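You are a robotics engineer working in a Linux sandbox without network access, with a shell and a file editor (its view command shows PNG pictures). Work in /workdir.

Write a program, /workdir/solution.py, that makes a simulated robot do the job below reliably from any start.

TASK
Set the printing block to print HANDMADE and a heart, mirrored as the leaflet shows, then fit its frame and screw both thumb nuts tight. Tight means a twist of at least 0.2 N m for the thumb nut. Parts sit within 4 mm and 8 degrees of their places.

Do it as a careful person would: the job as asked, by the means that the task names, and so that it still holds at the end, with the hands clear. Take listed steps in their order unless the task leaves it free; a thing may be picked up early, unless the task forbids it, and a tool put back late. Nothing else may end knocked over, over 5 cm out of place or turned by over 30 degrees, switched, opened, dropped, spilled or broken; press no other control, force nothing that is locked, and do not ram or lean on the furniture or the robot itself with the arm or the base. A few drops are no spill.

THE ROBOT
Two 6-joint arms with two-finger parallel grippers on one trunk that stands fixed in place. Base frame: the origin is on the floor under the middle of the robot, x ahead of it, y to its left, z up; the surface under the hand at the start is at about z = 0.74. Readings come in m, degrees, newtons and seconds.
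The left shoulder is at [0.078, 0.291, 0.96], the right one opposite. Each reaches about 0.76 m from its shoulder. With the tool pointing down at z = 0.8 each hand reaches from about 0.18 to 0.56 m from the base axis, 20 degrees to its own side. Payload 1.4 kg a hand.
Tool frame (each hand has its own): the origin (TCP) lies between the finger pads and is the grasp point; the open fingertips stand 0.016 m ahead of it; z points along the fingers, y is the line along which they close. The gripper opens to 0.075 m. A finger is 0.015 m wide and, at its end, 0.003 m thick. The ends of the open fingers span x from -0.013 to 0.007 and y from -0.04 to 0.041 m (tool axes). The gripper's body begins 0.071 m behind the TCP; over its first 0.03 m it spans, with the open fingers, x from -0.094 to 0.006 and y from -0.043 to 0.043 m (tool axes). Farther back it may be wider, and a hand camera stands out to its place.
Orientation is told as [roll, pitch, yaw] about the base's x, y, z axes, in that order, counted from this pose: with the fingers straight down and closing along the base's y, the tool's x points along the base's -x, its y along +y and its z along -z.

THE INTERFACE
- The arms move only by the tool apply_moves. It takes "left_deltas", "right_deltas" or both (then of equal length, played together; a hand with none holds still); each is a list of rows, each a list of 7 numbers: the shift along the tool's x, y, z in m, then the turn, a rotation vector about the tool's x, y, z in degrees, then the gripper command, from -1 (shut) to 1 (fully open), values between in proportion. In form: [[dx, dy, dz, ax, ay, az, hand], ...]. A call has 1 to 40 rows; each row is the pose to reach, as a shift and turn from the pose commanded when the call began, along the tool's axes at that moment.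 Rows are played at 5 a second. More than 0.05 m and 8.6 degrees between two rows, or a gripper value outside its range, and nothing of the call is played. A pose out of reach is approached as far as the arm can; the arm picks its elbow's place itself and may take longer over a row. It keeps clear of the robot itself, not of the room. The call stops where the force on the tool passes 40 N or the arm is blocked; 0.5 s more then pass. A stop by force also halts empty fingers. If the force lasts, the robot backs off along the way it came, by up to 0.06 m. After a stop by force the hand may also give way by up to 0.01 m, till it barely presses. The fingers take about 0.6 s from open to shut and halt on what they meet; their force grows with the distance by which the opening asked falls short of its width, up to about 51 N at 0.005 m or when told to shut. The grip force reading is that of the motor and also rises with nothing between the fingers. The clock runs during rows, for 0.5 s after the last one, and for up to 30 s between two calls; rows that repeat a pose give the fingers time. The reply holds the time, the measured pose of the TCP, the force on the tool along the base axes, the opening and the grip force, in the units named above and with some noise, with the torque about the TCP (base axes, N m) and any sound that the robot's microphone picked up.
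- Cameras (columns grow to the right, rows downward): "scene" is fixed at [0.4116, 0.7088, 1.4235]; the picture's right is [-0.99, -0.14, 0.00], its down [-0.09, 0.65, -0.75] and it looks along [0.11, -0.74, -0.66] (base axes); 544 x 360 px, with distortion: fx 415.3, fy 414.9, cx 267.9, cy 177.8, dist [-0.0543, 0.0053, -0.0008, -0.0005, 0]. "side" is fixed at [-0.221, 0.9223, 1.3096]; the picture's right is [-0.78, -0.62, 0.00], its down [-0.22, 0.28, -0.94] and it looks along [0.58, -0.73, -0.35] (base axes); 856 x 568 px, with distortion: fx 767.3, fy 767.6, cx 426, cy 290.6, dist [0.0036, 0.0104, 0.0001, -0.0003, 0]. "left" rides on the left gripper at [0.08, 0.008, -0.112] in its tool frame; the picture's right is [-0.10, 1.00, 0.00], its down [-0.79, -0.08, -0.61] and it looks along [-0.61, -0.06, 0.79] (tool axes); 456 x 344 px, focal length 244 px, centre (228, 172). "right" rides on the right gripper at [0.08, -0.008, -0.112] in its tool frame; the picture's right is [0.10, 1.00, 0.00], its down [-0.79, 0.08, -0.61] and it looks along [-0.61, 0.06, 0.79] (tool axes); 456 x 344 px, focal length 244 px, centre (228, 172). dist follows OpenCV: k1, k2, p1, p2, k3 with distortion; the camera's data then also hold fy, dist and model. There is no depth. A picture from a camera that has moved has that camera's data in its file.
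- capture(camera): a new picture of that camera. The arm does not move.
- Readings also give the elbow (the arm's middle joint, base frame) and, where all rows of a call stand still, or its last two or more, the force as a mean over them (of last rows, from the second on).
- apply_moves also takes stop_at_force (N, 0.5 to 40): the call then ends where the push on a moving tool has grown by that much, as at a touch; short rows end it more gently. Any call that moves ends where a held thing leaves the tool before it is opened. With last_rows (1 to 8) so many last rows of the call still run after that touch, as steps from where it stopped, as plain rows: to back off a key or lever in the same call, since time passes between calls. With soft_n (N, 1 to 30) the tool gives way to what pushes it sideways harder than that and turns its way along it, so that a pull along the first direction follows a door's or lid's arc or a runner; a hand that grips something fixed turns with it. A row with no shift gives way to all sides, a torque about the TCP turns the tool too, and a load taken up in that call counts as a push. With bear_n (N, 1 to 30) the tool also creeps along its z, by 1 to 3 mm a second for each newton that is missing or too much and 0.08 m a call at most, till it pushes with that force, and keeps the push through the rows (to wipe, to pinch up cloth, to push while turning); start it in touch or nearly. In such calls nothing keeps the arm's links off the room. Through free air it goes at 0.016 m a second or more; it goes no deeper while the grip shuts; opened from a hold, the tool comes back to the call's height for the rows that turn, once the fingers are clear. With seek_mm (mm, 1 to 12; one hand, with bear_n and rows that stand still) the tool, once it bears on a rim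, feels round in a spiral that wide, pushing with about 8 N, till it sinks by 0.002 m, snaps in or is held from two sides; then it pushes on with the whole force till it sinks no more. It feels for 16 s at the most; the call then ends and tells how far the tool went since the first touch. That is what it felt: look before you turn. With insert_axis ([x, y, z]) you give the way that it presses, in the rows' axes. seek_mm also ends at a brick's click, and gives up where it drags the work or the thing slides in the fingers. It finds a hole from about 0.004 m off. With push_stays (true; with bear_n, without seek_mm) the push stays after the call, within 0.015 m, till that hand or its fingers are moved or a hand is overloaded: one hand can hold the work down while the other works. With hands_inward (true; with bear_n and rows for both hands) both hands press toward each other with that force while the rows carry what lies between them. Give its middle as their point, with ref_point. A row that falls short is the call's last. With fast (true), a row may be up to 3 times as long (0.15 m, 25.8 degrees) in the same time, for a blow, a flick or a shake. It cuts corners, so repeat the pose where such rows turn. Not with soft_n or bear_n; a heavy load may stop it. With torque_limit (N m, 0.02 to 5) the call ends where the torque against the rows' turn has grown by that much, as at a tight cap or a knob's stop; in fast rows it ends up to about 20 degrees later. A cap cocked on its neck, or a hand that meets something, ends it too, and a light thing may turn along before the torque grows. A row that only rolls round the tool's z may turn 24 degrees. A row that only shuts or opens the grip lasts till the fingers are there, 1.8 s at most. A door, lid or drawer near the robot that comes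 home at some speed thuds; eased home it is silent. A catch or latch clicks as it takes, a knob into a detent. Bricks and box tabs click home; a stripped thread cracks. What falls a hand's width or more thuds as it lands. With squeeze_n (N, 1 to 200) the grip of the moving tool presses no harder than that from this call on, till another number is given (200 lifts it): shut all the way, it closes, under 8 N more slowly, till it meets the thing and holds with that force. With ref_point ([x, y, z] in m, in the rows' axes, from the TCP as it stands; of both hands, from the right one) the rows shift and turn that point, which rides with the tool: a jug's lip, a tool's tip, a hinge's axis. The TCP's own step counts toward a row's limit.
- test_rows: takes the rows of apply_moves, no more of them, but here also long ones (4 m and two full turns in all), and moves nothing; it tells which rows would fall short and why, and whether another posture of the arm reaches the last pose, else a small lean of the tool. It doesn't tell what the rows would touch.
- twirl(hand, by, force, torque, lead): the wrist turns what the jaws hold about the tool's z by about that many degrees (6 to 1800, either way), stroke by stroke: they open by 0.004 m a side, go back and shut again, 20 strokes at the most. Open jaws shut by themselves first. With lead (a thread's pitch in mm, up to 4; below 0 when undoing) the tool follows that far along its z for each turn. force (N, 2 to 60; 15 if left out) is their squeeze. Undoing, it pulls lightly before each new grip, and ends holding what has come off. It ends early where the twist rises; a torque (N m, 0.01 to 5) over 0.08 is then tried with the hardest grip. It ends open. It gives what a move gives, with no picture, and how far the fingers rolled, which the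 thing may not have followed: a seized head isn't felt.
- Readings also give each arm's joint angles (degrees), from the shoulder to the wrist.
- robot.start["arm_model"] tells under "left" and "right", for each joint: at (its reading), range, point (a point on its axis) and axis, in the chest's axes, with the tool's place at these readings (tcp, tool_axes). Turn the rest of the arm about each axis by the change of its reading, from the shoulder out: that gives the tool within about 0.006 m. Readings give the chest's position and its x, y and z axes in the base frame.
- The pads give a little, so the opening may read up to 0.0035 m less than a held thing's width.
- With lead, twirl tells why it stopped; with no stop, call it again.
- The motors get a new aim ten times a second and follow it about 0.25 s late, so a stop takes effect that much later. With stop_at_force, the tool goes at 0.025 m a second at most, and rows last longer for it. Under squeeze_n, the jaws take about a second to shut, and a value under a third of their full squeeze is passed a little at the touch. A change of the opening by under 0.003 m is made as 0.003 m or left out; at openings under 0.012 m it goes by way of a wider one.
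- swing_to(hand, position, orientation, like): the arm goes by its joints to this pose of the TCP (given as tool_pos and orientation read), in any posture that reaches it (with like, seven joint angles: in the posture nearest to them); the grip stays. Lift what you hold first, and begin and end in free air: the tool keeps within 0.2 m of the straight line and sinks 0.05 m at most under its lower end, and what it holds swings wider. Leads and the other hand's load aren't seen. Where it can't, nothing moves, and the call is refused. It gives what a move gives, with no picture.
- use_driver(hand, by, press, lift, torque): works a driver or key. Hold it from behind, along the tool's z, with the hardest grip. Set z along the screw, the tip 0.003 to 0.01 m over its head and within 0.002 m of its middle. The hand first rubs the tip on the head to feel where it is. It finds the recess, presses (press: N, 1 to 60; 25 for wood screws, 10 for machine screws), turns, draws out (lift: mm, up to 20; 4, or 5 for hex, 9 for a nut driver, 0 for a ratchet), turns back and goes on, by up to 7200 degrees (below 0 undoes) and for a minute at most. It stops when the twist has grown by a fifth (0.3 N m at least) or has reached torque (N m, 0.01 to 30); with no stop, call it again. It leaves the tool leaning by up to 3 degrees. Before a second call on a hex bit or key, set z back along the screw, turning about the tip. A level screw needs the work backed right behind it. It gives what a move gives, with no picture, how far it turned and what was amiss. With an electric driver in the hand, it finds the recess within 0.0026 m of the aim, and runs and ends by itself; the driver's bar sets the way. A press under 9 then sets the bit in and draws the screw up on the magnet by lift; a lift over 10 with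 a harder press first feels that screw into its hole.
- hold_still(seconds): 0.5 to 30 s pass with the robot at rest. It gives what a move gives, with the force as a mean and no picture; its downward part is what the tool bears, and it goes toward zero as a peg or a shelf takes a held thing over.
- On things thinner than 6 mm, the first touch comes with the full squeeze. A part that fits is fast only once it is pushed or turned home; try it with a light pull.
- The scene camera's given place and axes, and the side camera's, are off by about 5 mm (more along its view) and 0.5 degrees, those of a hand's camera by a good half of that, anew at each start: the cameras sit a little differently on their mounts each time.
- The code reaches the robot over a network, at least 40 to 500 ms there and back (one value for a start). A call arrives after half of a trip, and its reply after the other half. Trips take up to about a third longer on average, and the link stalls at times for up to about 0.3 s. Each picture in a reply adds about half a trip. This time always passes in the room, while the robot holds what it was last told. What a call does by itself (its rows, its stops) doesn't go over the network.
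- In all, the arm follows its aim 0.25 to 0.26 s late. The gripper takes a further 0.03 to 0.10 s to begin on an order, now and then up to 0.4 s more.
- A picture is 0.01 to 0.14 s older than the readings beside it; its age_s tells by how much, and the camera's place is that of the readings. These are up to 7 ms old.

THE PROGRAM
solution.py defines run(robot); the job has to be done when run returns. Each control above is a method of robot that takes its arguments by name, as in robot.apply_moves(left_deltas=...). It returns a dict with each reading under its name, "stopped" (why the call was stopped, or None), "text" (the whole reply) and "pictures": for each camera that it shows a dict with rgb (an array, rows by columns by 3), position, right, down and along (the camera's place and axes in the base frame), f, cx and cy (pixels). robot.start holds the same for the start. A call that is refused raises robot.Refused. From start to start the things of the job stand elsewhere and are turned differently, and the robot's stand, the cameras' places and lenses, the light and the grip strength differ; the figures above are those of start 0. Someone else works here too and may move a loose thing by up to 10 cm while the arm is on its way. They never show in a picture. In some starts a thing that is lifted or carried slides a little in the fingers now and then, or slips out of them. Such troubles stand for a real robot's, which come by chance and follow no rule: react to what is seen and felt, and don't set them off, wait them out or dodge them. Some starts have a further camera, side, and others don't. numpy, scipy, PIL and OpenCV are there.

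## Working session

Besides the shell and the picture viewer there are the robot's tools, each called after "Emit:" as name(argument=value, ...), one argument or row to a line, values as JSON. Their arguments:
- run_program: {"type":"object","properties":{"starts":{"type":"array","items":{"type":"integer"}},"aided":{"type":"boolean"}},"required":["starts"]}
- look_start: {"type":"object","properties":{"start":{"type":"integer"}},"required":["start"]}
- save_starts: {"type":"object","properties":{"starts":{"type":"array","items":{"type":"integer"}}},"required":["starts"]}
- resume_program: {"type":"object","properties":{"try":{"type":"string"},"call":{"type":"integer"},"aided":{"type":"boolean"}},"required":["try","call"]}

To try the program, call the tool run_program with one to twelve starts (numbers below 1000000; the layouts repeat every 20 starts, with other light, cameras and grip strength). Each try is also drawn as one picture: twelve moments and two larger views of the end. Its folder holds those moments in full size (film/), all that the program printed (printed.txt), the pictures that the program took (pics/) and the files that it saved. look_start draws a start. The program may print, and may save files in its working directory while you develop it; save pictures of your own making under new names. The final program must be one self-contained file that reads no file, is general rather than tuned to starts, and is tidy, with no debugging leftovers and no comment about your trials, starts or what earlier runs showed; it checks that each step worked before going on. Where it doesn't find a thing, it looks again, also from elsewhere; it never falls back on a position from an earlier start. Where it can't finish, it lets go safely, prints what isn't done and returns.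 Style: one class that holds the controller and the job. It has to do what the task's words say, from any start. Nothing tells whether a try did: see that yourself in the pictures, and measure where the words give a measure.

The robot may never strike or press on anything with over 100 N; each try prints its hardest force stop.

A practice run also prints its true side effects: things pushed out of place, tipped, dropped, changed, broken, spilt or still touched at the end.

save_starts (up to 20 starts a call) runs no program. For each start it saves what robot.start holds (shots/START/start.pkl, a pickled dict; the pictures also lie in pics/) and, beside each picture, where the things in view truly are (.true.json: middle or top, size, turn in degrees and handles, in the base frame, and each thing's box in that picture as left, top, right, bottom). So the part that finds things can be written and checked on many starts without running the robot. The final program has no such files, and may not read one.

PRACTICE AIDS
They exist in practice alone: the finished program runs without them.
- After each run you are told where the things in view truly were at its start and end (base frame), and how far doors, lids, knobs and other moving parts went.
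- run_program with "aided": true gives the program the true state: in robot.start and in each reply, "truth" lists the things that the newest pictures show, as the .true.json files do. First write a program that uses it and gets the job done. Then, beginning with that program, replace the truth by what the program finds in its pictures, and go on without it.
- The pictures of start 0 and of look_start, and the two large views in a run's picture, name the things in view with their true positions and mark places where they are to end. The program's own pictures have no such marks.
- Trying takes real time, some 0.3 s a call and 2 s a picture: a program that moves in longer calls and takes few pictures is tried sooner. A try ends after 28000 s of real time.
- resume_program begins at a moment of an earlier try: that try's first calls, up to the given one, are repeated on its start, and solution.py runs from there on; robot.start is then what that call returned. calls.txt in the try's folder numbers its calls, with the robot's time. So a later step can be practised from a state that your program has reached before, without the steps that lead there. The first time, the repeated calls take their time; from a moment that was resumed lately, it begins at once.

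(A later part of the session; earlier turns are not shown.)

```bash
cd /workdir && cat src/p3_search.py src/p6_plan.py; diff -r src_v9b src | head -150
```

```text
class Search:
    # ------------------------------------------------------------------ finding things by their colours

    def colour_scores(self, view, bodies):
        """For each pixel and material, how well they agree (-1 to 1); 0 where a hand is in the way."""
        if view.scores is None:
            looks = self.features(cv2.GaussianBlur(view.rgb, (0, 0), 0.7))
            material = self.render(view, [b for b in bodies if b.kind in ("board", "hand")], 4)[2]
            sample = looks[2::4, 2::4][material == BOARD]
            if len(sample) > 200:
                view.carrier.green = np.median(sample[sample[:, 1] <= np.median(sample[:, 1])], axis=0)
            looks -= view.carrier.green
            looks[(view.rgb.max(-1) > 250) & (view.rgb.min(-1) > 215)] = LOOKS[TABLE]
            distance = np.stack([np.square((looks - look) / LOOK_WIDTHS).sum(-1) for look in LOOKS], -1)
            scores = np.exp(-0.25 * (distance - distance.min(-1, keepdims=True)))
            scores = [scores[..., [k] + ALSO_SHOWS.get(k, [])].max(-1) for k in range(len(LOOKS))]
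            view.scores, view.free = np.stack(scores, -1) * 2 - 1, self.enlarged(view, material != FINGER)
            if view.carrier is self.scene_camera:
                self.blank_arms(view)
            view.scores *= view.free[..., None]
        return view.scores

    def blank_arms(self, view):
        """Marks the pixels that the arms' links may cover as not free."""
        for arm in self.arms:
            joints = apply(self.in_camera(view), self.forward(arm, arm.joints)[2])
            for point in np.linspace(joints[:-1], joints[1:], 12).reshape(-1, 3):
                if point[2] > 0.1:
                    pixel, radius = self.project(view, point), view.f * 0.05 / point[2]
                    cv2.circle(view.free, tuple(map(int, pixel)), int(radius), 0, -1)

    @staticmethod
    def enlarged(view, mask):
        return cv2.resize(mask.astype(np.uint8), tuple(view.size), interpolation=cv2.INTER_NEAREST)

    def render(self, view, bodies, step):
        """The model's picture at every so many pixels."""
        columns, rows = (np.arange(step // 2, size, step, dtype=float) for size in view.size)
        return self.cast(view, bodies, grid(columns, rows).reshape(len(rows), len(columns), 2))

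    def align_roughly(self, view, bodies, span):
        """Turns the camera by up to this angle so that the model's colours cover the picture's."""
        width, height = view.size
        pixels = grid(np.arange(-40.0, width + 40, 5), np.arange(-40.0, height, 5))
        around = [body for body in bodies if body.kind != "hand" and not self.rides_on(body, view.carrier)]
        material = self.cast(view, around, pixels)[2]
        scores = self.colour_scores(view, bodies)
        scores = ((scores - scores[view.free > 0].mean(0)) * view.free[..., None]).astype(np.float32)
        rays, best, step = self.rays(view, pixels), np.zeros(3), span / 3
        steps = grid(*[np.arange(-3, 4)] * 3)
        for blur in (4, 2, 1):
            soft = np.pad(cv2.GaussianBlur(scores, (0, 0), blur), ((1, 1), (1, 1), (0, 0)))
            tries = best + steps * step
            spots = self.project(view, rays @ Rotation.from_rotvec(tries).as_matrix()).round().astype(int) + 1
            total = soft[spots[..., 1].clip(0, height + 1), spots[..., 0].clip(0, width + 1), material].sum(1)
            best, step = tries[np.argmax(total)], step / 3
        view.carrier.pose = view.carrier.pose @ view.mount @ turn(*best) @ inverse(view.mount)

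    def ground_point(self, view, pixel, height):
        """Where the ray through this pixel meets the level plane at this height."""
        camera = view.carrier.pose @ view.mount
        ray = self.rays(view, np.asarray(pixel, float)) @ camera[:3, :3].T
        return camera[:3, 3] + ray * ((height - camera[2, 3]) / np.minimum(ray[..., 2:], -1e-3))

    def coverage(self, view, bodies, body):
        """How well the colours agree where the model shows this body (-1 to 1), and what share of it shows."""
        outline = self.project(view, apply(self.in_camera(view, body), body.shape.corners))
        low, high = outline.min(0), outline.max(0)
        pixels = grid(*np.linspace(low, high, 30).T)
        pixels = pixels[self.cast(view, [body], pixels)[0] == 0]
        inside = pixels[np.all((pixels >= 0) & (pixels <= view.size - 1), axis=1)]
        index, _, material, _ = self.cast(view, [body] + [b for b in bodies if b is not body], inside)
        columns, rows = inside[index == 0].round().astype(int).T
        if not len(rows):
            return 0.0, 0.0
        return self.colour_scores(view, bodies)[rows, columns, material[index == 0]].mean(), len(rows) / len(pixels)

    def sought_shape(self, kind):
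        """The shape to search for; the holder comes with all that rides on it."""
        riders = [body for body in self.bodies if body.parent and body.parent.kind == kind and not body.lost]
        solids = [(apply(body.pose, part.corners) / MM, part.material) for body in riders for part in body.shape.parts]
        parts = SHAPES[kind].parts + (make_shape(solids).parts if solids else [])
        return Record(**{**vars(SHAPES[kind]), "parts": parts})

    def stray_blobs(self, view, bodies, kind):
        """Pixel middles of the patches in this kind's colour that no known body accounts for, largest first."""
        material, shape = MAIN_MATERIAL[kind], SHAPES[kind]
        mask = self.colour_scores(view, bodies)[..., material] > 0.8
        shown = self.render(view, bodies, 2)[2]
        grounds = [BOARD, CRADLE] + [TABLE] * (kind != "frame") + [WALNUT, METAL] * bool(self.of_kind(kind, lost=True))
        known = np.isin(shown, grounds, invert=True) | (shown == material)
        mask &= self.enlarged(view, cv2.dilate(known.astype(np.uint8), np.ones((3, 3)))) == 0
        mask = cv2.morphologyEx(mask.astype(np.uint8), cv2.MORPH_CLOSE, np.ones((3, 3)))
        _, _, stats, middles = cv2.connectedComponentsWithStats(mask)
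        points = self.ground_point(view, middles, shape.middle[2])
        area = stats[:, 4] * (apply(inverse(view.carrier.pose @ view.mount), points)[:, 2] / view.f / shape.radius) ** 2
        on_board = apply(inverse(self.board.pose), points)
        keep = (np.abs(on_board[:, 1]) < 0.45) & (on_board[:, 0] > -0.28) & (on_board[:, 0] < 0.16)
        keep &= (area > 0.08) & (stats[:, 4] > 8)
        return [middles[k] for k in np.argsort(-area) if k and keep[k]]

    def match(self, view, bodies, kind, poses, reach):
        """Slides each pose over the picture by up to reach pixels. Returns the best pose and its merit (up to 1)."""
        trial = self.make_body(kind, poses[0], shape=self.sought_shape(kind))
        middle = apply(self.in_camera(view, trial), trial.shape.middle)
        radius = view.f * trial.shape.radius * np.linalg.norm(middle) / middle[2] ** 2
        step = max(1.0, radius / 40)
        half, slide = int(radius / step) + 4, int(np.ceil(reach / step))
        centre, line = self.project(view, middle), np.arange(-half - slide, half + slide + 1) * step
        window = (centre + grid(line, line).reshape(len(line), len(line), 2)).astype(np.float32)
        scores = self.colour_scores(view, bodies)
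        materials = {part.material for part in trial.shape.parts}
        patches = np.array([cv2.remap(np.ascontiguousarray(plane, np.float32), window, None, cv2.INTER_LINEAR)
                            for plane in scores.transpose(2, 0, 1)])
        index, _, material, depth = self.cast(view, [b for b in bodies if b.kind not in ("board", "cradle")], window)
        known, camera = index >= 0, view.carrier.pose @ view.mount
        heights = apply(camera, self.rays(view, window) * np.minimum(depth, 9)[..., None])[..., 2]
        hidden = known & (depth < middle[2]) & (heights > apply(trial.pose, trial.shape.corners)[:, 2].min() + 3 * MM)
        unexplained = np.maximum(-np.take_along_axis(patches, material[None], 0)[0], -0.3)
        patches[:, known] = np.minimum(patches, unexplained)[:, known]
        patches[:, hidden] = 0
        rim = -np.maximum(patches[MAIN_MATERIAL[kind]], 0)
        best = (-np.inf, poses[0], None, 1)
        for trial.pose in poses:
            index, _, material, _ = self.cast(view, [trial], window[slide:-slide, slide:-slide])
            inside = (index == 0).astype(np.float32)
            total = cv2.matchTemplate(rim, cv2.dilate(inside, np.ones((7, 7))) - inside, cv2.TM_CCORR)
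            for k in materials:
                total += cv2.matchTemplate(patches[k], (material == k).astype(np.float32), cv2.TM_CCORR)
            _, peak, _, spot = cv2.minMaxLoc(total)
            if peak > best[0]:
                best = (peak, trial.pose, (np.array(spot) - slide) * step, inside.sum())
        peak, pose, slid, area = best
        height = apply(pose, trial.shape.middle)[2]
        offset = self.ground_point(view, centre + slid, height) - self.ground_point(view, centre, height)
        return shift(*offset) @ pose, peak / max(area, 1)

    @staticmethod
    def resting_pose(kind, rest, yaw, point, height):
        """The pose of a thing that lies that way up, with its middle over this point."""
        shape, pose = SHAPES[kind], turn(0, 0, yaw) @ rest
        pose[:2, 3] = point[:2] - apply(pose, shape.middle)[:2]
        pose[2, 3] = height - apply(pose, shape.corners)[:, 2].min()
        return pose

    def locate(self, view, bodies, kind, pixel, rests, heights):
        """The pose in which a thing of this kind best explains the patch at this pixel, and its merit."""
        shape, found = SHAPES[kind], []
        for rest, height in product(rests, heights):
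            lift = apply(self.resting_pose(kind, rest, 0, np.zeros(2), height), shape.middle)[2]
            point = self.ground_point(view, pixel, lift)
            reach = 0.6 * shape.radius * view.f / np.linalg.norm(point - (view.carrier.pose @ view.mount)[:3, 3])
            step = 20 * DEG if shape.radius < 0.05 else 6 * DEG
            circle_of_turns = np.pi if abs(rest[2, 2]) > 0.9 else 2 * np.pi
            yaws = np.arange(0, circle_of_turns, step) - np.pi / 2 if kind != "nut" or abs(rest[2, 2]) < 0.9 else [0.0]
            for _ in range(2):
                poses = [self.resting_pose(kind, rest, yaw, point, height) for yaw in yaws]
                pose, merit = self.match(view, bodies, kind, poses, reach)
                point, reach, step = apply(pose, shape.middle), reach / 3, step / 4
                yaws = yaw_of(pose @ inverse(rest)) + step * np.arange(-2, 3)
            found.append((merit - 0.1 * (rest[2, 2] < 0.9), pose))
        merit, pose = max(found, key=lambda pair: pair[0])
        return pose, merit

    def match_letters(self, view, block, letters, reach):
        """How well each letter matches a block's top within reach mm, best first:
        the merit, the letter, whether it is upside down, and its offset in the block's x and y."""
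        pose = self.in_camera(view, block)
        eye = inverse(pose)[:3, 3] - [0, 0, 35 * MM]
        margin = round(2 * reach)
        right, up = grid((np.arange(-margin, 28 + margin) - 13.5) / 2, (15.5 - np.arange(-margin, 32 + margin)) / 2).T
        points = apply(pose, np.c_[up, -right, np.full(len(up), 35.0)] * MM).reshape(32 + 2 * margin, -1, 3)
        pixels, probes = self.project(view, points), points[margin + 1:-margin:7, margin + 1:-margin:6]
        if (eye[2] < 0.45 * np.linalg.norm(eye) or view.f * eye[2] / (eye @ eye) < 0.55 / MM
                or pixels.min() < 0 or np.any(pixels > view.size - 1)
                or np.any(self.cast(view, self.scene(), self.project(view, probes))[3] < probes[..., 2] - 4 * MM)):
            return []
        ink, merits = -cv2.remap(view.rgb[..., 1].copy(), pixels.astype(np.float32), None, cv2.INTER_CUBIC), []
        for letter in letters:
            for way in (1,) if letter in SAME_UPSIDE_DOWN else (1, -1):
                glyph = glyph_image(letter)[::way, ::way].copy()
                _, merit, _, spot = cv2.minMaxLoc(cv2.matchTemplate(ink, glyph, cv2.TM_CCOEFF_NORMED))
                merits.append((merit, letter, way < 0, (margin - np.array(spot[::-1])) / 2 * MM))
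        return sorted(merits, key=lambda entry: -entry[0])

class Plan:
    # ------------------------------------------------------------------ planning

    def gaps(self, poses, points, ignored=None, floor=True):
        """How near these points come, in each of these poses, to the floor and to the things that lie about."""
        world = points @ poses[:, :3, :3].swapaxes(1, 2) + poses[:, None, :3, 3]
        gaps = (world[..., 2] - self.floor_at(world)).min(1) if floor else np.ones(len(poses))
        rows = np.nonzero(world[..., 2] < 0.09)[0]
        world = world[world[..., 2] < 0.09]
        for body in self.scene():
            if body is not ignored and body is not self.board and all(link.kind != "hand" for link in self.chain(body)):
                local = apply(inverse(self.place_of(body)), world)
                near = np.linalg.norm(local - body.shape.middle, axis=1) < body.shape.radius + 0.03
                for part in body.shape.parts if near.any() else ():
                    np.minimum.at(gaps, rows[near], (local[near] @ part.planes[:, :3].T + part.planes[:, 3]).max(1))
        return gaps

    def hand_gaps(self, poses, other):
        """How near a hand in each of these poses comes to the other hand."""
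        points = skin(hand_shape(75))[::3]
        local = np.array([apply(inverse(other.hand.pose) @ pose, points) for pose in poses])
        return np.min([(local @ part.planes[:, :3].T + part.planes[:, 3]).max(2).min(1)
                       for part in other.hand.shape.parts[:len(HAND_BOXES)]], axis=0)

    def route(self, arm, goal, height):
        """Joint angles from here to there, with the shoulder holding the tool at this height or more on the way."""
        path = np.vstack([[arm.aim] * 5, np.linspace(arm.aim, goal, 30), [goal] * 5])
        first, last = self.true_pose(arm, path)[[0, -1], 2, 3]
        wanted = np.interp(np.arange(40), [0, 5, 34, 39], [first, max(first, height), max(last, height), last])
        for _ in range(3):
            tool = self.true_pose(arm, path)[:, :3, 3]
            path[:, 1] += (tool[:, 2] - wanted) / np.linalg.norm(tool[:, :2] - arm.links[0, :2], axis=1)
        return path

    def travel(self, arm, pose):
        """Goes to a pose in free air, over whatever is in the way, once the other arm is parked."""
        for other in self.arms:
            if other is not arm:
                self.park(other)
        self.cross(arm, pose)

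    def cross(self, arm, pose):
        goal = self.joints_for(arm, pose)
        if self.room(arm, goal) < DEG:
            raise Trouble("a pose is out of reach")
        points, clear = arm.hand.shape.corners, TRAVEL_HEIGHT + 15 * MM * (arm.held is self.frame)
        if arm.held:
            points = np.vstack([points, apply(arm.held.pose, arm.held.shape.corners)])
        for height in np.arange(80, 200, 8) * MM:
            path = self.route(arm, goal, height)
            poses = self.true_pose(arm, path)
            if (points @ poses[5:35, 2, :3].T + poses[5:35, 2, 3]).min() > clear:
                break
        steps = np.array([step_to(*pair) for pair in zip(poses, poses[1:])])
        lengths = np.max([np.linalg.norm(steps[:, :3], axis=1) / (28 * MM),
                          np.linalg.norm(steps[:, 3:], axis=1) / (6 * DEG),
                          np.abs(np.diff(path[:, :5], axis=0)).max(1) / (5 * DEG)], axis=0)
        rows = np.r_[0, np.cumsum(lengths + 1e-6)]
        times = eased(int(1.5 * rows[-1]) + 1) * rows[-1]
        arm.parked = False
        self.play(arm, np.column_stack([np.interp(times, rows, angles) for angles in path.T]))

    def park(self, arm):
        if not arm.parked:
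            self.cross(arm, arm.park)
            arm.parked = True

    def strain(self, arm, poses, lift=0.04):
        """What it costs this arm to work at these tool poses and above them; infinite out of reach."""
        room = np.minimum(*(self.room(arm, self.joints_for(arm, raised(poses, height))) for height in (0, lift)))
        return np.where(room > 4 * DEG, 1.5 * np.exp(-room / (8 * DEG)), np.inf)

    def spots(self, body):
        """Free places on the board where a part can be set down and gripped anew."""
        places = [self.board.pose @ shift(x * MM, y * MM) for x, y in product((-128, -100, 21), range(-160, 161, 20))]
        yaws = (0, 180) if body.kind == "frame" else (0, 90, 180, 270)
        poses = np.array([place @ turn(0, 0, yaw * DEG) for place in places for yaw in yaws])
        if body.kind == "frame":
            poses = np.vstack([poses, [raised(cradle.pose, CRADLE_TOP) for cradle in self.of_kind("cradle")]])
        return list(poses[self.gaps(poses, skin(body.shape), body, False) > np.where(poses[:, 2, 3] > 0, -MM, 12 * MM)])

    def nearest_spot(self, arm):
        """The free place at which this arm can most easily set down what it holds."""
        spots = np.array(self.spots(arm.held))
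        tools = spots @ inverse(arm.held.pose)
        ways = [np.linalg.norm(step_to(arm.hand.pose, tool) * [3, 3, 3, 1, 1, 1]) for tool in tools]
        cramped = self.gaps(tools, skin(hand_shape(round(arm.opening / MM) + 14)), arm.held) < 0
        costs = self.strain(arm, tools) + ways + 3 * cramped + 2 * (spots[:, 2, 3] < MM)
        return spots[np.argmin(costs)]

    def plan(self, body, goals, headroom, last_arm, direct):
        """The first move of the cheapest way to bring a part to one of these poses:
        the arm, the grip, and the spot at which to set it down, or None if that move ends at the goal.
        Returns None if there is no way."""
        grips = GRIPS[body.kind]
        holds = np.array([grip.pose for grip in grips])
        for spots in ([], self.spots(body)):
            states = np.array([self.place_of(body)] + spots + [raised(goal, headroom) for goal in goals])
            final = np.arange(len(states)) > len(spots)
            tools = states[:, None] @ holds
            approaches = states[final, None] @ APPROACHES.get(body.kind, np.eye(4)) @ holds
            slant = np.arccos(np.clip(-tools[..., 2, :3] @ WEDGE, -1, 1))
            costs = np.where(slant < 70 * DEG, 0.5 * slant ** 2 + [grip.cost / 2 for grip in grips], np.inf)[:, None]
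            costs = costs + np.where(final[:, None, None], np.array([grip.fitting for grip in grips]).T, 0)
            for number, arm in enumerate(self.arms):
                costs[final, number] += self.strain(arm, approaches, 0.028) / 2 if last_arm in (arm, None) else np.inf
                usable = np.isfinite(costs[:, number])
                costs[:, number][usable] += self.strain(arm, tools[usable])
            costs += np.linalg.norm(states[:, :3, 3] - states[0, :3, 3], axis=1)[:, None, None] * ~final[:, None, None]
            costs[0] += [0.2 * body.tried.count(grip) if direct or np.isinf(grip.fitting).all() else np.inf
                         for grip in grips]
            costs, checked = costs.reshape(len(states), -1), set()
            while moves := self.cheapest_moves(costs, final, 3 if spots else 1):
                fresh = {(state, action) for start, action, end in moves for state in (start, end)} - checked
                if not fresh:
                    _, action, end = moves[0]
                    spot = None if final[end] else states[end]
                    return self.arms[action // len(grips)], grips[action % len(grips)], spot
                for state, action in fresh:
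                    grip = grips[action % len(grips)]
                    openings = [round((grip.width + 2 * room) / MM) for room in (0, FINGER_ROOM)]
                    points = np.vstack([skin(hand_shape(opening)) for opening in openings])
                    gap = self.gaps(tools[state, action % len(grips)][None], points, body)[0]
                    costs[state, action] += np.inf if gap < 0.3 * MM else 0.4 * np.exp(-gap / (2 * MM))
                checked |= fresh
        return None

    @staticmethod
    def cheapest_moves(costs, final, most):
        """The cheapest chain of moves from state 0 to a final one, given what each action costs in each state."""
        values = [np.where(final, 0.0, np.inf)]
        for _ in range(most):
            values.append(np.where(final, 0.0, (1.5 + costs + (costs + values[-1][:, None]).min(0)).min(1)))
        moves, state = [], 0
        while np.isfinite(values.pop()[state]) and not final[state]:
            onward = costs + values[-1][:, None]
            action = np.argmin(costs[state] + onward.min(0))
            moves.append((state, action, np.argmin(onward[:, action])))
            state = moves[-1][2]
        return moves

diff -r src_v9b/p1_geom.py src/p1_geom.py
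3c3
< TABLE, BOARD, WALNUT, BEECH, PAD, METAL, BRASS, STEEL, FINGER, HOLE, CRADLE, NAVY, RED = range(13)
---
> TABLE, BOARD, WALNUT, BEECH, PAD, METAL, BRASS, STEEL, FINGER, HOLE, CRADLE, NAVY, RED, GLEAM = range(14)
6c6,7
<                   [-1.3, 0.15, 0.1], [-0.85, 0.0, 0.0], [-0.8, 0.05, -0.45], [-0.2, 1.3, -0.1]])
---
>                   [-1.3, 0.15, 0.1], [-0.85, 0.0, 0.0], [-0.8, 0.05, -0.45], [-0.2, 1.3, -0.1],
>                   [0.6, 0.09, 0.5]])
12c13,14
< ALSO_SHOWS = {BOARD: [CRADLE], CRADLE: [BOARD], PAD: [TABLE, NAVY, RED], METAL: [PAD], TABLE: [PAD, FINGER]}
---
> ALSO_SHOWS = {BOARD: [CRADLE], CRADLE: [BOARD], PAD: [TABLE, NAVY, RED], METAL: [PAD], TABLE: [PAD, FINGER],
>               BRASS: [GLEAM]}
296a299
> VIEW_LEANS, SLANTED = (20, 10, 0, -10, -20, -35), (-10, -20, -35)
303,304c306,307
< RESTS = {"holder": UPRIGHT, "frame": UPRIGHT, "block": UPRIGHT + (turn(90 * DEG, 0, 0), turn(0, 98 * DEG, 0)),
<          "nut": UPRIGHT + (turn(90 * DEG, 0, 0),)}
---
> RESTS = {"holder": UPRIGHT, "frame": UPRIGHT + (turn(0, 35 * DEG, 0), turn(0, 48 * DEG, 0)),
>          "block": UPRIGHT + (turn(90 * DEG, 0, 0), turn(0, 98 * DEG, 0)), "nut": UPRIGHT + (turn(90 * DEG, 0, 0),)}
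308a312
> FRAME_LANE = 81 * MM
diff -r src_v9b/p5_look.py src/p5_look.py
254c254,255
<             if merit < 0.25 or not large and np.linalg.norm((pose - view.carrier.pose @ view.mount)[:3, 3]) > 0.35:
---
>             distance = np.linalg.norm((pose - view.carrier.pose @ view.mount)[:3, 3])
>             if merit < (0.15 if kind == "frame" else 0.25) or not large and distance > 0.35:
259c260
<             if lost and body.agreement < 0.5 and kind != "holder":
---
>             if lost and body.agreement < (0.75 if large else 0.5) and kind != "holder":
diff -r src_v9b/p6_plan.py src/p6_plan.py
93c93,94
<         the arm, the grip, and the spot at which to set it down, or None if that move ends at the goal."""
---
>         the arm, the grip, and the spot at which to set it down, or None if that move ends at the goal.
>         Returns None if there is no way."""
125,126c126
<         self.lose(body)
<         raise Trouble(f"the {body.kind} can't be gripped where it seems to lie")
---
>         return None
diff -r src_v9b/p7_hand.py src/p7_hand.py
77c77,83
<         arm, grip, spot = self.plan(body, goals, headroom, last_arm, direct)
---
>         move = self.plan(body, goals, headroom, last_arm, direct)
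>         if move is None:
>             if body is self.frame:
>                 self.drag_frame()
>             self.lose(body)
>             raise Trouble(f"the {body.kind} can't be gripped where it seems to lie")
>         arm, grip, spot = move
diff -r src_v9b/p8_job.py src/p8_job.py
10c10
<     def viewpoint(self, arm, points, distance, headings, busy=None):
---
>     def viewpoint(self, arm, points, distance, headings, leans=VIEW_LEANS, busy=None):
13c13
<                           for point, heading, lean in product(points, headings, (20, 10, 0, -10, -20, -35))])
---
>                           for point, heading, lean in product(points, headings, leans)])
21c21
<     def inspect(self, point, distance, headings=range(-90, 91, 30), arms=None):
---
>     def inspect(self, point, distance, headings=range(-90, 91, 30), arms=None, leans=VIEW_LEANS):
23c23,24
<         views = [(*self.viewpoint(arm, [point], distance, headings), arm) for arm in arms or self.arms if not arm.held]
---
>         views = [(*self.viewpoint(arm, [point], distance, headings, leans), arm)
>                  for arm in arms or self.arms if not arm.held]
31c32
<     def search_nearby(self):
---
>     def search_nearby(self, leans=VIEW_LEANS):
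35c36,37
<                 self.inspect(self.place_of(body)[:3, 3] * [1, 1, 0] + [0, 0, 30 * MM], 0.11 if body.lost else 0.06)
---
>                 point = self.place_of(body)[:3, 3] * [1, 1, 0] + [0, 0, 30 * MM]
>                 self.inspect(point, 0.11 if body.lost else 0.06, leans=leans)
50c52
<         for search in self.search_nearby, self.search_from_afar, self.survey, self.search_nearby:
---
>         for search in self.search_nearby, self.search_from_afar, self.survey, partial(self.search_nearby, SLANTED):
191a194,221
> 
>     def drag_stroke(self, heading, lean, tilt):
>         """The tool's first and last pose in drawing the frame to its lane, as low as the things under it allow."""
>         middle = apply(self.frame.pose, self.frame.shape.middle)
>         aside = apply(inverse(self.holder.pose), middle)[0]
>         outward, way = self.holder.pose[:3, 0] * np.sign(aside), FRAME_LANE - abs(aside)
>         window = shift(*middle[:2]) @ turn(0, 0, yaw_of(self.frame.pose))
>         first, last = (window @ hand_pose((0, 0, 0), heading, lean, tilt + more, FINGERTIP) for more in (0, 15))
>         offsets = np.array([outward * out + [0, 0, up] for up in range(-6, 60, 2) for out in (0, 2.5, 5)]) * MM
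>         gaps = self.gaps(np.array([shift(*offset) @ first for offset in offsets]), skin(hand_shape(0)), self.frame)
>         offset = offsets[np.argmax(gaps > min(1.2 * MM, gaps.max() - MM))]
>         return np.array([shift(*offset) @ first, shift(*outward * way) @ raised(last, offset[2])])
> 
>     def drag_frame(self):
>         """Draws a frame that lies against the holder away from it, with the shut fingers in its window."""
>         x, y, _ = np.abs(apply(inverse(self.holder.pose), self.frame.pose[:3, 3]))
>         options = list(product(self.arms, (-90, 90), (-50, -40, -25), (0, 10)))
>         costs = [self.strain(arm, self.drag_stroke(heading, lean, tilt), 55 * MM).sum() + tilt / 10 - lean / 40
>                  for arm, heading, lean, tilt in options]
>         if x < FRAME_LANE - 13 * MM and y < 0.15 and np.isfinite(min(costs)):
>             arm, *posture = options[np.argmin(costs)]
>             arm.grip = 30 * MM
>             self.travel(arm, raised(self.drag_stroke(*posture)[0], 55 * MM))
>             self.sight(arm, self.frame)
>             self.set_opening(arm, 0)
>             first, last = self.drag_stroke(*posture)
>             self.glide(arm, raised(first, 30 * MM), first, last, pace=6 * MM, free=False)
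>             self.rise(arm, HOVER)
```

```bash
cd /workdir && ls runs | tail -12; cat xd.py | head -80; for r in runs/045* runs/046* runs/047*; do echo == $r; cat $r/printed.txt | cut -c1-200 | tail -40; done
```

```text
042_start206
042_start207
042_start208
042_start209
042_start210
042_start211
043_start205
043_start206
044_start206
045_start206
046_start119
047_start119
# ---- dev wrapper: logs
import pickle, time, traceback, sys
T0=time.time()
SC=np.array([1e3,1e3,1e3,1/DEG,1/DEG,1/DEG])
class X(PrintingBlockSetter):
    def __init__(s,robot):
        s.f=open('trace.txt','w'); s.lf=open('log.pkl','wb'); s.n=0; s.npic=0; s.truth=None; super().__init__(robot)
    def snap(s):
        R=s.bodies+[a.hand for a in s.arms]+[s.scene_camera]+s.arms
        return [{k:(('ref',R.index(v)) if isinstance(v,Record) else v) for k,v in vars(r).items() if k not in('shape','tried')} for r in R]
    def restore(s,state):
        R=[Record() for _ in state]
        for r,d in zip(R,state):
            vars(r).update({k:R[v[1]] if isinstance(v,tuple) and v[:1]==('ref',) else v for k,v in d.items()})
            if 'kind' in d: r.shape=SHAPES.get(r.kind); r.tried=[]
        s.bodies,s.scene_camera,s.arms=R[:-5],R[-3],R[-2:]; s.board,s.holder,s.frame=s.bodies[:3]
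        for b in s.of_kind('block'):
            if b.parent is s.holder: b.shape=SHAPES['type']; b.covariance=None; b.pose=shift(0,b.pose[1,3],SLOT_FLOOR)
        for a in s.arms: a.hand.shape=hand_shape(max(0,round(a.opening/MM)))
    def say(s,*a): print(s.n,*a,file=s.f,flush=True)
    def take_readings(s,r):
        s.n+=1; super().take_readings(r)
    def send(s,arm,steps,**o):
        try: super().send(arm,steps,**o)
        finally: s.say('  move',arm.name[0],len(steps),'t%.0f'%s.reply['clock'],'miss',(step_to(s.true_pose(arm,arm.aim),arm.hand.pose)*SC).round(1),'open %.1f'%(arm.opening*1e3),'F',np.round(s.reply[arm.name+'_contact_force']),'Tz',s.reply[arm.name+'_ft_torque'][2],s.reply['stopped'] or '',[l for l in s.reply['text'].split('\n') if 'sound' in l or 'heard' in l] or '')
    def capture(s,name):
        r=s.robot.capture(camera=name); s.n+=1; s.npic+=1; s.pic=r['pictures'][name]; s.truth=r.get('truth'); return s.pic
    def look(s,arm,search=False):
        t=time.process_time(); p=s.true_pose(arm,arm.joints); h=arm.held and arm.held.pose; v=super().look(arm,search)
        s.say('look',s.npic,arm.name[0],v.fitted,len(v.edges.good),v.edges.good.mean().round(2),'inn',(step_to(p,arm.hand.pose)*SC).round(1),'%.1fs'%(time.process_time()-t),
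              ('held',arm.held.shown,round(arm.held.agreement,2),(step_to(h,arm.held.pose)*SC).round(1)) if arm.held else '',[(b.kind,b.letter,int(b.shown),round(float(b.agreement),2),b.lost) for b in s.bodies if b.lost or b.shown>3 and b.agreement<.6] or '')
        pickle.dump(dict(n=s.n,arm=arm.name,pic=s.pic,truth=s.truth,state=s.snap(),fitted=v.fitted),s.lf); s.lf.flush()
        return v
    def sight(s,arm,body,*more,search=False):
        try: super().sight(arm,body,*more,search=search)
        finally:
            if body.kind=='nut': s.say('NUT',s.rel(body),body.shown,round(body.agreement,2),s.tru(body),'holder',(step_to(np.eye(4),s.holder.pose)*SC).round(1)[[0,1,5]])
    def rel(s,b): return (step_to(np.eye(4),inverse(s.holder.pose)@s.place_of(b))*SC).round(1)
    def watch(s,helper,arm):
        body=arm.held; p=s.rel(body)
        try: super().watch(helper,arm)
        finally: s.say('WATCH',p,'->',s.rel(body),body.shown,round(body.agreement,2),s.tru(body))
    def tru(s,b):
        T=s.truth or []; h=[t for t in T if 'holder' in t['name']]; c=[t for t in T if b.kind in t['name']]
        if not h or not c: return ''
        t=min(c,key=lambda t:np.linalg.norm(np.array(t['centre'][:2])-s.place_of(b)[:2,3]))
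        return 'true',s.holder.pose[:3,:3].T@(np.array(t['centre'])-np.r_[h[0]['centre'][:2],BOARD_HEIGHT])*1e3,t['tilt'],t['yaw']
    def plan(s,body,goals,*a,**k):
        t=time.process_time(); r=super().plan(body,goals,*a,**k); s.say('AT',body.kind,s.rel(body),s.tru(body))
        if r is None: s.say('NO PLAN'); return r
        T=s.place_of(body)@r[1].pose
        s.say('PLAN',body.kind,body.letter,r[0].name,'psi %.0f slant %.0f tilt %.0f cost %.2f'%(yaw_of(T@DOWN)/DEG,tilt_of(T@DOWN)/DEG,np.arcsin(T[2,1])/DEG,r[1].cost),None if r[2] is None else (step_to(np.eye(4),inverse(s.holder.pose)@r[2])*SC).round(),'%.1fs'%(time.process_time()-t)); return r
    def attempt(s,name,*a):
        if s.bodies: pickle.dump(dict(n=s.n,state=s.snap(),step=True),s.lf)
        s.say('STEP',name,'t%.0f'%getattr(s,'reply',{'clock':0})['clock'],'wall %.0f'%(time.time()-T0)); return super().attempt(name,*a)
    def press_end(s,arm):
        r=super().press_end(arm); s.say('PRESS',arm.name,round(r*1e3,1),s.tru(s.frame)); return r
    def twist(s,*a):
        r=super().twist(*a); s.say('TWIST',r); return r
    def report(s,step,t):
        s.say('TROUBLE',t); super().report(step,t)
        if not isinstance(t,Trouble): traceback.print_exc(file=sys.stdout)
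    def read_row(s):
        r=super().read_row(); s.say('ROW',[(b.letter,round(b.pose[1,3]*1e3,1),round(b.agreement,2)) for b in sorted(s.of_kind('block'),key=lambda b:b.pose[1,3]) if b.parent is s.holder]); return r
def run(robot):
    np.set_printoptions(precision=2,suppress=True,linewidth=250,legacy='1.25')
    s=X(robot)
    try: s.run()
    finally:
        print('calls',s.n,'pics',s.npic,'cpu %.0f'%time.process_time())
        s.say('END',[(b.kind[0],b.letter,*(step_to(np.eye(4),inverse(s.holder.pose)@s.place_of(b))*SC).round(1)) for b in s.bodies])
== runs/045_start206
-> holds the frame after 1 attempts
DROP 45 0 0 75
An attempt to fit failed: dropped.
An attempt to fit failed: the frame can't be gripped where it seems to lie.
An attempt to fit failed: the frame can't be gripped where it seems to lie.
An attempt to fit failed: the frame can't be gripped where it seems to lie.
-> holds the frame after 4 attempts
DROP 32 5 3 75
An attempt to fit failed: dropped.
An attempt to fit failed: the frame is not seen where it should be.
An attempt to fit failed: the frame can't be gripped where it seems to lie.
-> holds the frame after 3 attempts
DROP 54 0 0 30
An attempt to fit failed: dropped.
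An attempt to fit failed: the frame can't be gripped where it seems to lie.
-> holds the frame after 3 attempts
DROP 20 -5 -6 75
An attempt to fit failed: dropped.
An attempt to fit failed: the frame can't be gripped where it seems to lie.
-> holds the frame after 2 attempts
DROP 45 20 15 75
An attempt to fit failed: dropped.
-> holds the frame after 2 attempts
== runs/046_start119
-> holds the frame after 1 attempts
DROP 40 0 0 85
An attempt to fit failed: dropped.
An attempt to fit failed: the frame can't be gripped where it seems to lie.
-> holds the frame after 2 attempts
DROP 10 -10 8 85
An attempt to fit failed: dropped.
An attempt to fit failed: the frame can't be gripped where it seems to lie.
-> holds the frame after 2 attempts
DROP 85 0 0 85
An attempt to fit failed: dropped.
-> holds the frame after 1 attempts
DROP 28 15 -12 85
An attempt to fit failed: a pose is out of reach.
-> holds the frame after 1 attempts
DROP 105 10 5 85
An attempt to fit failed: a pose is out of reach.
-> holds the frame after 1 attempts
DROP 4 6 2 70
An attempt to fit failed: dropped.
An attempt to fit failed: the frame is not found.
An attempt to fit failed: the frame is not found.
An attempt to fit failed: the frame is not found.
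An attempt to fit failed: the frame is not found.
An attempt to fit failed: the frame is not found.
An attempt to fit failed: the frame is not found.
An attempt to fit failed: the frame is not found.
An attempt to fit failed: the frame is not found.
An attempt to press failed: the frame does not lie flat on the holder.
== runs/047_start119
An attempt to fit failed: the frame can't be gripped where it seems to lie.
An attempt to fit failed: the frame is not seen where it should be.
An attempt to fit failed: the frame can't be gripped where it seems to lie.
-> holds the frame after 4 attempts
DROP 4 6 2 70
An attempt to fit failed: dropped.
An attempt to fit failed: the frame can't be gripped where it seems to lie.
An attempt to fit failed: the frame can't be gripped where it seems to lie.
-> holds the frame after 3 attempts
DROP -4 -3 -1 70
An attempt to fit failed: dropped.
An attempt to fit failed: the frame can't be gripped where it seems to lie.
An attempt to fit failed: the frame is not seen where it should be.
An attempt to fit failed: the frame is not seen where it should be.
An attempt to fit failed: the frame is not seen where it should be.
An attempt to press failed: the frame does not lie flat on the holder.
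```

```bash
cd /workdir && cat b5.py res.py t44.py
```

```text
cases=CASES
orig=s.lower_frame; fails=[0]
def lower(arm):
    print('-> holds the frame after',fails[0],'attempts'); fails[0]=0
    if not cases: return orig(arm)
    x,y,a,h=cases.pop(0); print('DROP',x,y,a,h); s.say('DROP',x,y,a,h)
    s.travel(arm,s.holder.pose@shift(x*MM,y*MM,h*MM)@turn(0,0,a*DEG)@inverse(s.frame.pose))
    s.lose(s.detach(arm)); s.set_opening(arm,FULL_OPENING)
    raise Trouble('dropped')
s.lower_frame=lower
while s.frame.parent is not s.holder and fails[0]<8:
    fails[0]+=1
    s.attempt('fit',s.free_hands,s.fit_frame)
s.attempt('press',s.free_hands,s.press_frame)
"""res.py RUN CALL body.py: builds solution.py that restores the logged state at that call and runs body.py (s = controller)."""
import sys,os,pickle,base64,zlib,textwrap
run,call,body=sys.argv[1],int(sys.argv[2]),sys.argv[3]
os.system('cd /workdir && python3 build.py xd.py')
f=open(f'/workdir/runs/{run}/log.pkl','rb'); st=None
try:
    while True:
        e=pickle.load(f)
        if e['n']==call: st=e['state']
except EOFError: pass
assert st
open('/workdir/solution.py','a').write('''
import base64,zlib
STATE=%r
def run(robot):
    np.set_printoptions(precision=2,suppress=True,linewidth=250,legacy='1.25')
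    s=object.__new__(X); s.robot=robot; s.f=open('trace.txt','w'); s.lf=open('log.pkl','wb'); s.n=%d; s.npic=0; s.truth=None; s.row_checked=True; s.twists=dict(left=0.,right=0.); s.result_checked=s.frame_pressed=False
    s.restore(pickle.loads(zlib.decompress(base64.b64decode(STATE)))); L,R=s.arms; s.reply=robot.start
    try:
%s
    except Trouble as t: print('TROUBLE',t)
    s.say('END')
'''%(base64.b64encode(zlib.compress(pickle.dumps(st))).decode(),call,textwrap.indent(open(body).read(),' '*8)))
exec(open('an.py').read())
np.set_printoptions(precision=2,suppress=True)
run=sys.argv[1]
L=[e for e in load(run) if 'pic' in e]
for i in map(int,sys.argv[2:]):
    e=L[i-1]; s=at(e); s.truth=e['truth']; v=view_of(s,e); s.frame.lost=True
    print('---',i,s.tru(s.frame))
    lo=s.locate; rf=s.refit; cv=s.coverage
    def locate(*a):
        r=lo(*a); print('  locate',a[3],a[5],(step_to(np.eye(4),inverse(s.holder.pose)@r[0])*SC),round(r[1],2)); return r
    def refit(view,b,c):
        a=b.agreement; rf(view,b,c); print('  refit',round(a,2),'->',s.rel(b),b.shown,round(b.agreement,2))
    def coverage(view,B,b):
        r=cv(view,B,b); print('  cov',np.round(r,2),b.shown,round(b.agreement,2)); return r
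    s.locate,s.refit,s.coverage=locate,refit,coverage
    t=time.time(); s.add_strays(v,'frame'); print('  found',not s.frame.lost,s.rel(s.frame),'%.1fs'%(time.time()-t))
```

```bash
cd /workdir && for r in runs/045* runs/047*; do echo == $r; grep -E "^[0-9]+ (AT|NO PLAN|DROP|look.*frame|STEP|TROUBLE)" $r/trace.txt | cut -c1-230 | tail -70; done
```

```text
== runs/045_start206
205 STEP fit t478 wall 0
205 AT frame [135.8  -0.2  12.   -0.   -0.   -0. ] 
213 DROP 45 0 0 75
215 TROUBLE dropped
215 STEP fit t500 wall 22
218 AT frame [48.5  2.4 11.3 -0.1 32.6  0.1] ('true', array([49.98,  1.78, 15.  ]), 33, -91.0)
218 NO PLAN
224 TROUBLE the frame can't be gripped where it seems to lie
224 STEP fit t537 wall 53
229 AT frame [63.   1.5 -0.   0.   0.  -0.6] ('true', array([62.97,  2.04,  3.  ]), 0, -91.0)
229 NO PLAN
235 TROUBLE the frame can't be gripped where it seems to lie
235 STEP fit t587 wall 95
240 AT frame [63.8  1.3 -0.   0.   0.  -0.8] ('true', array([63.98,  2.05,  3.  ]), 0, -91.0)
240 NO PLAN
246 TROUBLE the frame can't be gripped where it seems to lie
246 STEP fit t636 wall 135
250 AT frame [64.4  1.9 -0.   0.   0.  -0.9] ('true', array([63.98,  1.9 ,  3.  ]), 0, -91.0)
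258 DROP 32 5 3 75
260 TROUBLE dropped
260 STEP fit t674 wall 174
263 look 12 l True 93 0.63 inn [ 0.6 -0.7 -0.3  0.  -0.  -0. ] 2.2s  [('frame', None, 0, 0.0, True), ('nut', None, 9, 0.44, False)]
265 AT frame [48.6 10.2 12.   0.   0.   0.2] ('true', array([47.9 ,  7.63, 15.  ]), 35, -91.0)
265 NO PLAN
267 look 14 l True 114 0.77 inn [-0.7 -0.5  0.9 -0.1 -0.2  0.1] 0.4s  [('frame', None, 38, 0.19, False)]
268 look 15 l True 113 0.76 inn [ 0.1  0.   0.1  0.  -0.   0. ] 0.4s  [('frame', None, 38, 0.19, False)]
268 TROUBLE the frame is not seen where it should be
268 STEP fit t712 wall 210
271 AT frame [49.4 12.9  0.   0.2 21.6  0.2] ('true', array([47.89,  7.74, 15.  ]), 35, -91.0)
271 NO PLAN
277 TROUBLE the frame can't be gripped where it seems to lie
277 STEP fit t752 wall 245
282 AT frame [64.1  7.6 -0.   0.   0.  -1.3] ('true', array([63.89,  7.98,  3.  ]), 0, -92.0)
290 DROP 54 0 0 30
292 TROUBLE dropped
292 STEP fit t794 wall 282
296 AT frame [53.6 -2.2 -0.   0.  -0.   0.5] ('true', array([53.04, -2.17,  3.  ]), 0, -90.0)
296 NO PLAN
302 TROUBLE the frame can't be gripped where it seems to lie
302 STEP fit t846 wall 328
307 AT frame [64.2 -2.   1.  -1.1  2.1 -0.1] ('true', array([64.04, -2.03,  3.  ]), 0, -91.0)
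321 STEP fit t897 wall 393
322 AT frame [66.1 60.2 -0.   0.   0.  -0.5] ('true', array([65.39, 61.66,  3.  ]), 0, -91.0)
330 DROP 20 -5 -6 75
332 TROUBLE dropped
332 STEP fit t923 wall 418
335 AT frame [46.8 -3.3 12.5 -0.1 35.   0.2] ('true', array([48.02, -3.71, 15.  ]), 35, -90.0)
335 NO PLAN
341 TROUBLE the frame can't be gripped where it seems to lie
341 STEP fit t962 wall 451
346 AT frame [64.3 -3.9 -0.   0.  -0.  -0.7] ('true', array([64.02, -3.63,  3.  ]), 0, -91.0)
356 look 34 l True 116 0.89 inn [-0.6  0.5 -0.3 -0.   0.  -0. ] 0.5s ('held', 81, 0.55, array([ 1. , -0.1, -0. ,  0.2, -0.2,  0.4])) [('frame', None, 81, 0.55, False)]
356 DROP 45 20 15 75
358 TROUBLE dropped
358 STEP fit t1008 wall 493
361 AT frame [63.7 34.5  0.5 -0.6  1.   2.6] ('true', array([62.83, 34.32,  3.  ]), 0, -87.0)
376 STEP fit t1054 wall 549
377 AT frame [66.3 60.6 -0.   0.  -0.  -1.6] ('true', array([65.18, 61.81,  3.  ]), 0, -91.0)
396 look 46 l True 125 0.82 inn [ 0.2  0.5  0.  -0.  -0.1 -0. ] 0.4s ('held', 68, 0.55, array([-0.3, -0.1, -0.5, -0. ,  0. ,  0.2])) [('frame', None, 68, 0.55, False)]
403 look 50 l True 128 0.76 inn [ 0.2  0.7 -0.1 -0.1 -0.1  0. ] 1.2s ('held', 59, 0.59, array([-0.3,  0.2, -0.5,  0.1,  1. ,  0.1])) [('holder', None, 13, 0.0, False), ('frame', None, 59, 0.59, False)]
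406 look 52 l True 126 0.75 inn [-0.5 -0.7  0.1  0.1  0.  -0. ] 1.1s ('held', 60, 0.48, array([-0.6, -0.8, -0.5,  0.1, -0. , -0. ])) [('holder', None, 13, 0.08, False), ('frame', None, 60, 0.48, False)]
412 STEP press t1116 wall 630
== runs/047_start119
331 look 5 l True 169 0.69 inn [ 0.   0.1 -0.1 -0.   0.   0. ] 0.4s  [('frame', None, 85, 0.21, False)]
331 TROUBLE the frame is not seen where it should be
331 STEP fit t845 wall 283
334 AT frame [37.7  9.6 16.2 -0.1 48.   0.1] ('true', array([40.48,  9.09, 18.  ]), 47, -87.0)
334 NO PLAN
340 TROUBLE the frame can't be gripped where it seems to lie
340 STEP fit t889 wall 328
345 AT frame [68.8  8.5 -0.  -0.   0.  -1.1] ('true', array([68.5 ,  8.69,  3.  ]), 0, -89.0)
353 DROP 4 6 2 70
355 TROUBLE dropped
355 STEP fit t932 wall 368
358 look 11 l True 118 0.6 inn [-0.6 -0.2  0.1  0.  -0.1 -0.1] 7.1s  [('holder', None, 73, 0.53, False), ('frame', None, 105, 0.5, False), ('nut', None, 9, 0.33, False), ('nut', None, 17, 0.53, False)]
358 AT frame [13.7 14.1 37.8 -0.5 47.5  1. ] ('true', array([15.52, 10.25, 42.  ]), 48, -86.0)
358 NO PLAN
364 TROUBLE the frame can't be gripped where it seems to lie
364 STEP fit t976 wall 412
367 look 13 l True 110 0.54 inn [-0.1 -0.3  0.4  0.  -0.2  0. ] 8.3s  [('holder', None, 68, 0.6, False), ('frame', None, 0, 0.0, True), ('nut', None, 7, 0.29, False), ('nut', None, 17, 0.41, False)]
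371 look 15 l True 213 0.83 inn [-1.5 -0.5  0.5 -0.   0.1 -0.1] 1.5s  [('frame', None, 0, 0.0, True), ('nut', None, 17, 0.28, False)]
373 look 16 l True 113 0.91 inn [-0.3  0.6  0.1  0.1  0.1 -0. ] 0.8s  [('frame', None, 0, 0.0, True)]
375 look 17 l True 69 0.8 inn [ 0.2 -1.1 -0.2 -0.1 -0.  -0.1] 1.8s  [('holder', None, 11, 0.45, False), ('frame', None, 0, 0.0, True)]
380 look 19 r True 116 0.88 inn [ 0.  -0.3  0.1  0.1  0.   0.1] 0.7s  [('frame', None, 40, 0.55, False)]
382 AT frame [37.  13.8 15.3  0.5 53.1  0.7] ('true', array([37.66, 12.12, 19.  ]), 54, -87.0)
382 NO PLAN
388 TROUBLE the frame can't be gripped where it seems to lie
388 STEP fit t1064 wall 499
393 AT frame [68.  10.9 -0.  -0.   0.  -0.5] ('true', array([67.63, 10.56,  3.  ]), 0, -88.0)
401 DROP -4 -3 -1 70
403 TROUBLE dropped
403 STEP fit t1106 wall 538
406 AT frame [ -4.6   7.3  25.3   0.3 -20.    0.7] ('true', array([-7.99,  0.41, 42.  ]), 48, -88.0)
406 NO PLAN
409 look 26 l True 122 0.73 inn [-0.2 -0.9  0.2 -0.  -0.1 -0.1] 0.5s  [('frame', None, 24, 0.29, False), ('block', 'A', 10, 0.0, False), ('block', 'D', 10, 0.0, False), ('block', 'N', 10, 0.0, False), ('block', 'A', 10, 0.0, False
410 look 27 l True 118 0.82 inn [-0.  -0.1 -0.   0.  -0.  -0. ] 0.4s  [('frame', None, 19, 0.42, False), ('block', 'A', 10, 0.0, False), ('block', 'D', 10, 0.0, False), ('block', 'N', 10, 0.0, False), ('block', 'A', 10, 0.0, False
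413 TROUBLE the frame can't be gripped where it seems to lie
413 STEP fit t1164 wall 597
416 look 28 l True 104 0.74 inn [-0.2 -0.   0.4  0.   0.1  0.1] 6.5s  [('frame', None, 0, 0.0, True), ('block', 'heart', 10, 0.0, False), ('block', 'D', 10, 0.0, False), ('block', 'N', 10, 0.0, False), ('nut', None, 10, 0.3, False
420 look 30 l True 73 0.92 inn [ 0.1  0.5 -0.5 -0.  -0.1  0. ] 0.4s  [('frame', None, 0, 0.0, True)]
422 look 31 l True 52 1.0 inn [ 0.2  0.3 -0.1 -0.  -0.1  0.1] 0.3s  [('frame', None, 0, 0.0, True)]
424 look 32 l True 211 0.69 inn [-0.6 -0.1  0.3  0.  -0.   0.2] 2.6s  [('holder', None, 88, 0.26, True), ('frame', None, 0, 0.0, True), ('block', 'D', 10, 0.0, False), ('block', 'A', 10, 0.0, False), ('block', 'D', 10, 0.0, False)
426 look 33 l True 60 0.95 inn [-0.4  0.6 -0.1  0.1  0.   0. ] 1.4s  [('holder', None, 0, 0.0, True), ('frame', None, 0, 0.0, True)]
428 look 34 l True 58 0.9 inn [ 0.4 -0.6  0.  -0.1 -0.  -0. ] 1.4s  [('frame', None, 0, 0.0, True)]
433 look 36 r True 106 0.78 inn [ 0.3 -0.7 -0.3 -0.1  0.  -0. ] 0.9s  [('frame', None, 45, 0.43, False)]
435 AT frame [ -4.3   1.6  36.5  -0.1 -35.   -0.4] ('true', array([-7.99,  0.41, 42.  ]), 48, -88.0)
438 look 38 l True 165 0.75 inn [-0.1 -0.1  0.6 -0.  -0.1  0. ] 0.7s  [('frame', None, 54, 0.31, False)]
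439 look 39 l True 164 0.74 inn [-0.1 -0.1 -0.2 -0.  -0.   0. ] 0.6s  [('frame', None, 52, 0.28, False)]
439 TROUBLE the frame is not seen where it should be
439 STEP fit t1249 wall 675
442 AT frame [ -4.9   7.9  24.7   0.4 -18.9   0.4] ('true', array([-7.99,  0.41, 42.  ]), 48, -88.0)
442 NO PLAN
445 look 41 l True 105 0.79 inn [ 0.1 -0.3  0.2  0.  -0.  -0. ] 0.4s  [('frame', None, 22, 0.31, False), ('block', 'A', 10, 0.0, False), ('block', 'D', 10, 0.0, False), ('block', 'N', 10, 0.0, False), ('block', 'A', 10, 0.0, False
446 look 42 l True 127 0.77 inn [ 0.1 -0.1  0.   0.  -0.  -0. ] 0.4s  [('frame', None, 26, 0.23, False), ('block', 'A', 10, 0.0, False), ('block', 'D', 10, 0.0, False), ('block', 'N', 10, 0.0, False), ('block', 'A', 10, 0.0, False
446 TROUBLE the frame is not seen where it should be
446 STEP fit t1300 wall 728
449 look 43 l True 104 0.74 inn [-0.   0.2  0.2  0.   0.1  0.1] 5.9s  [('frame', None, 0, 0.0, True), ('block', 'heart', 10, 0.0, False), ('block', 'D', 10, 0.0, False), ('block', 'N', 10, 0.0, False), ('nut', None, 9, 0.33, False
453 look 45 l True 70 0.93 inn [ 0.2  0.1 -0.8 -0.  -0.1 -0. ] 0.4s  [('frame', None, 0, 0.0, True)]
455 look 46 l True 47 0.98 inn [ 0.   0.4 -0.1 -0.  -0.   0. ] 0.3s  [('frame', None, 0, 0.0, True)]
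457 look 47 l True 210 0.71 inn [-0.4 -0.   0.3  0.1  0.   0.1] 1.6s  [('frame', None, 0, 0.0, True), ('block', 'heart', 10, 0.0, False), ('block', 'D', 10, 0.0, False), ('block', 'A', 10, 0.0, False), ('block', 'D', 10, 0.0, Fals
459 look 48 l True 110 0.82 inn [-0.2  0.6 -0.1  0.1 -0.1  0. ] 6.4s  [('frame', None, 0, 0.0, True), ('block', 'heart', 10, 0.0, False)]
461 look 49 l True 69 0.9 inn [-0.4 -0.7  0.  -0.1  0.1 -0.1] 0.6s  [('frame', None, 0, 0.0, True)]
464 look 50 r True 179 0.73 inn [-0.1  0.1  0.3 -0.   0.  -0. ] 1.4s  [('holder', None, 89, 0.59, False), ('frame', None, 79, 0.56, False), ('block', 'A', 10, 0.0, False), ('block', 'D', 10, 0.0, False), ('block', 'N', 10, 0.0, Fa
466 look 51 r True 117 0.61 inn [ 0.5 -0.4 -0.2 -0.   0.   0. ] 0.5s  [('frame', None, 44, 0.16, False), ('block', 'H', 10, 0.0, False)]
468 look 52 r True 39 0.87 inn [-0.1  0.2  0.1  0.   0.  -0. ] 0.5s  [('frame', None, 5, 0.0, False)]
468 AT frame [ 0.4  0.8 24.  -0.   0.  -0.6] ('true', array([-7.99,  0.41, 42.  ]), 48, -88.0)
471 look 53 l True 167 0.69 inn [-0.2 -0.2  0.3 -0.  -0.1  0. ] 0.4s  [('frame', None, 48, 0.0, False), ('block', 'heart', 10, 0.0, False), ('block', 'A', 10, 0.0, False), ('block', 'D', 10, 0.0, False), ('block', 'E', 10, 0.0, Fa
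472 look 54 l True 164 0.71 inn [-0.1 -0.1 -0.1 -0.  -0.   0. ] 0.4s  [('frame', None, 46, 0.03, False), ('block', 'heart', 10, 0.0, False), ('block', 'A', 10, 0.0, False), ('block', 'D', 10, 0.0, False), ('block', 'E', 10, 0.0, F
472 TROUBLE the frame is not seen where it should be
472 STEP press t1383 wall 796
479 look 56 r True 163 0.85 inn [-0.  -0.   0.4 -0.2  0.   0.1] 6.8s  [('frame', None, 0, 0.0, True), ('block', 'A', 10, 0.0, False), ('block', 'D', 10, 0.0, False), ('block', 'N', 10, 0.0, False), ('block', 'M', 10, 0.0, False), 
492 look 59 r True 171 0.87 inn [ 0.1  0.1 -0.4  0.   0.1  0. ] 2.1s  [('frame', None, 0, 0.0, True), ('block', 'A', 10, 0.0, False), ('block', 'D', 10, 0.0, False), ('block', 'N', 10, 0.0, False), ('block', 'M', 10, 0.0, False), 
492 TROUBLE the frame does not lie flat on the holder
```

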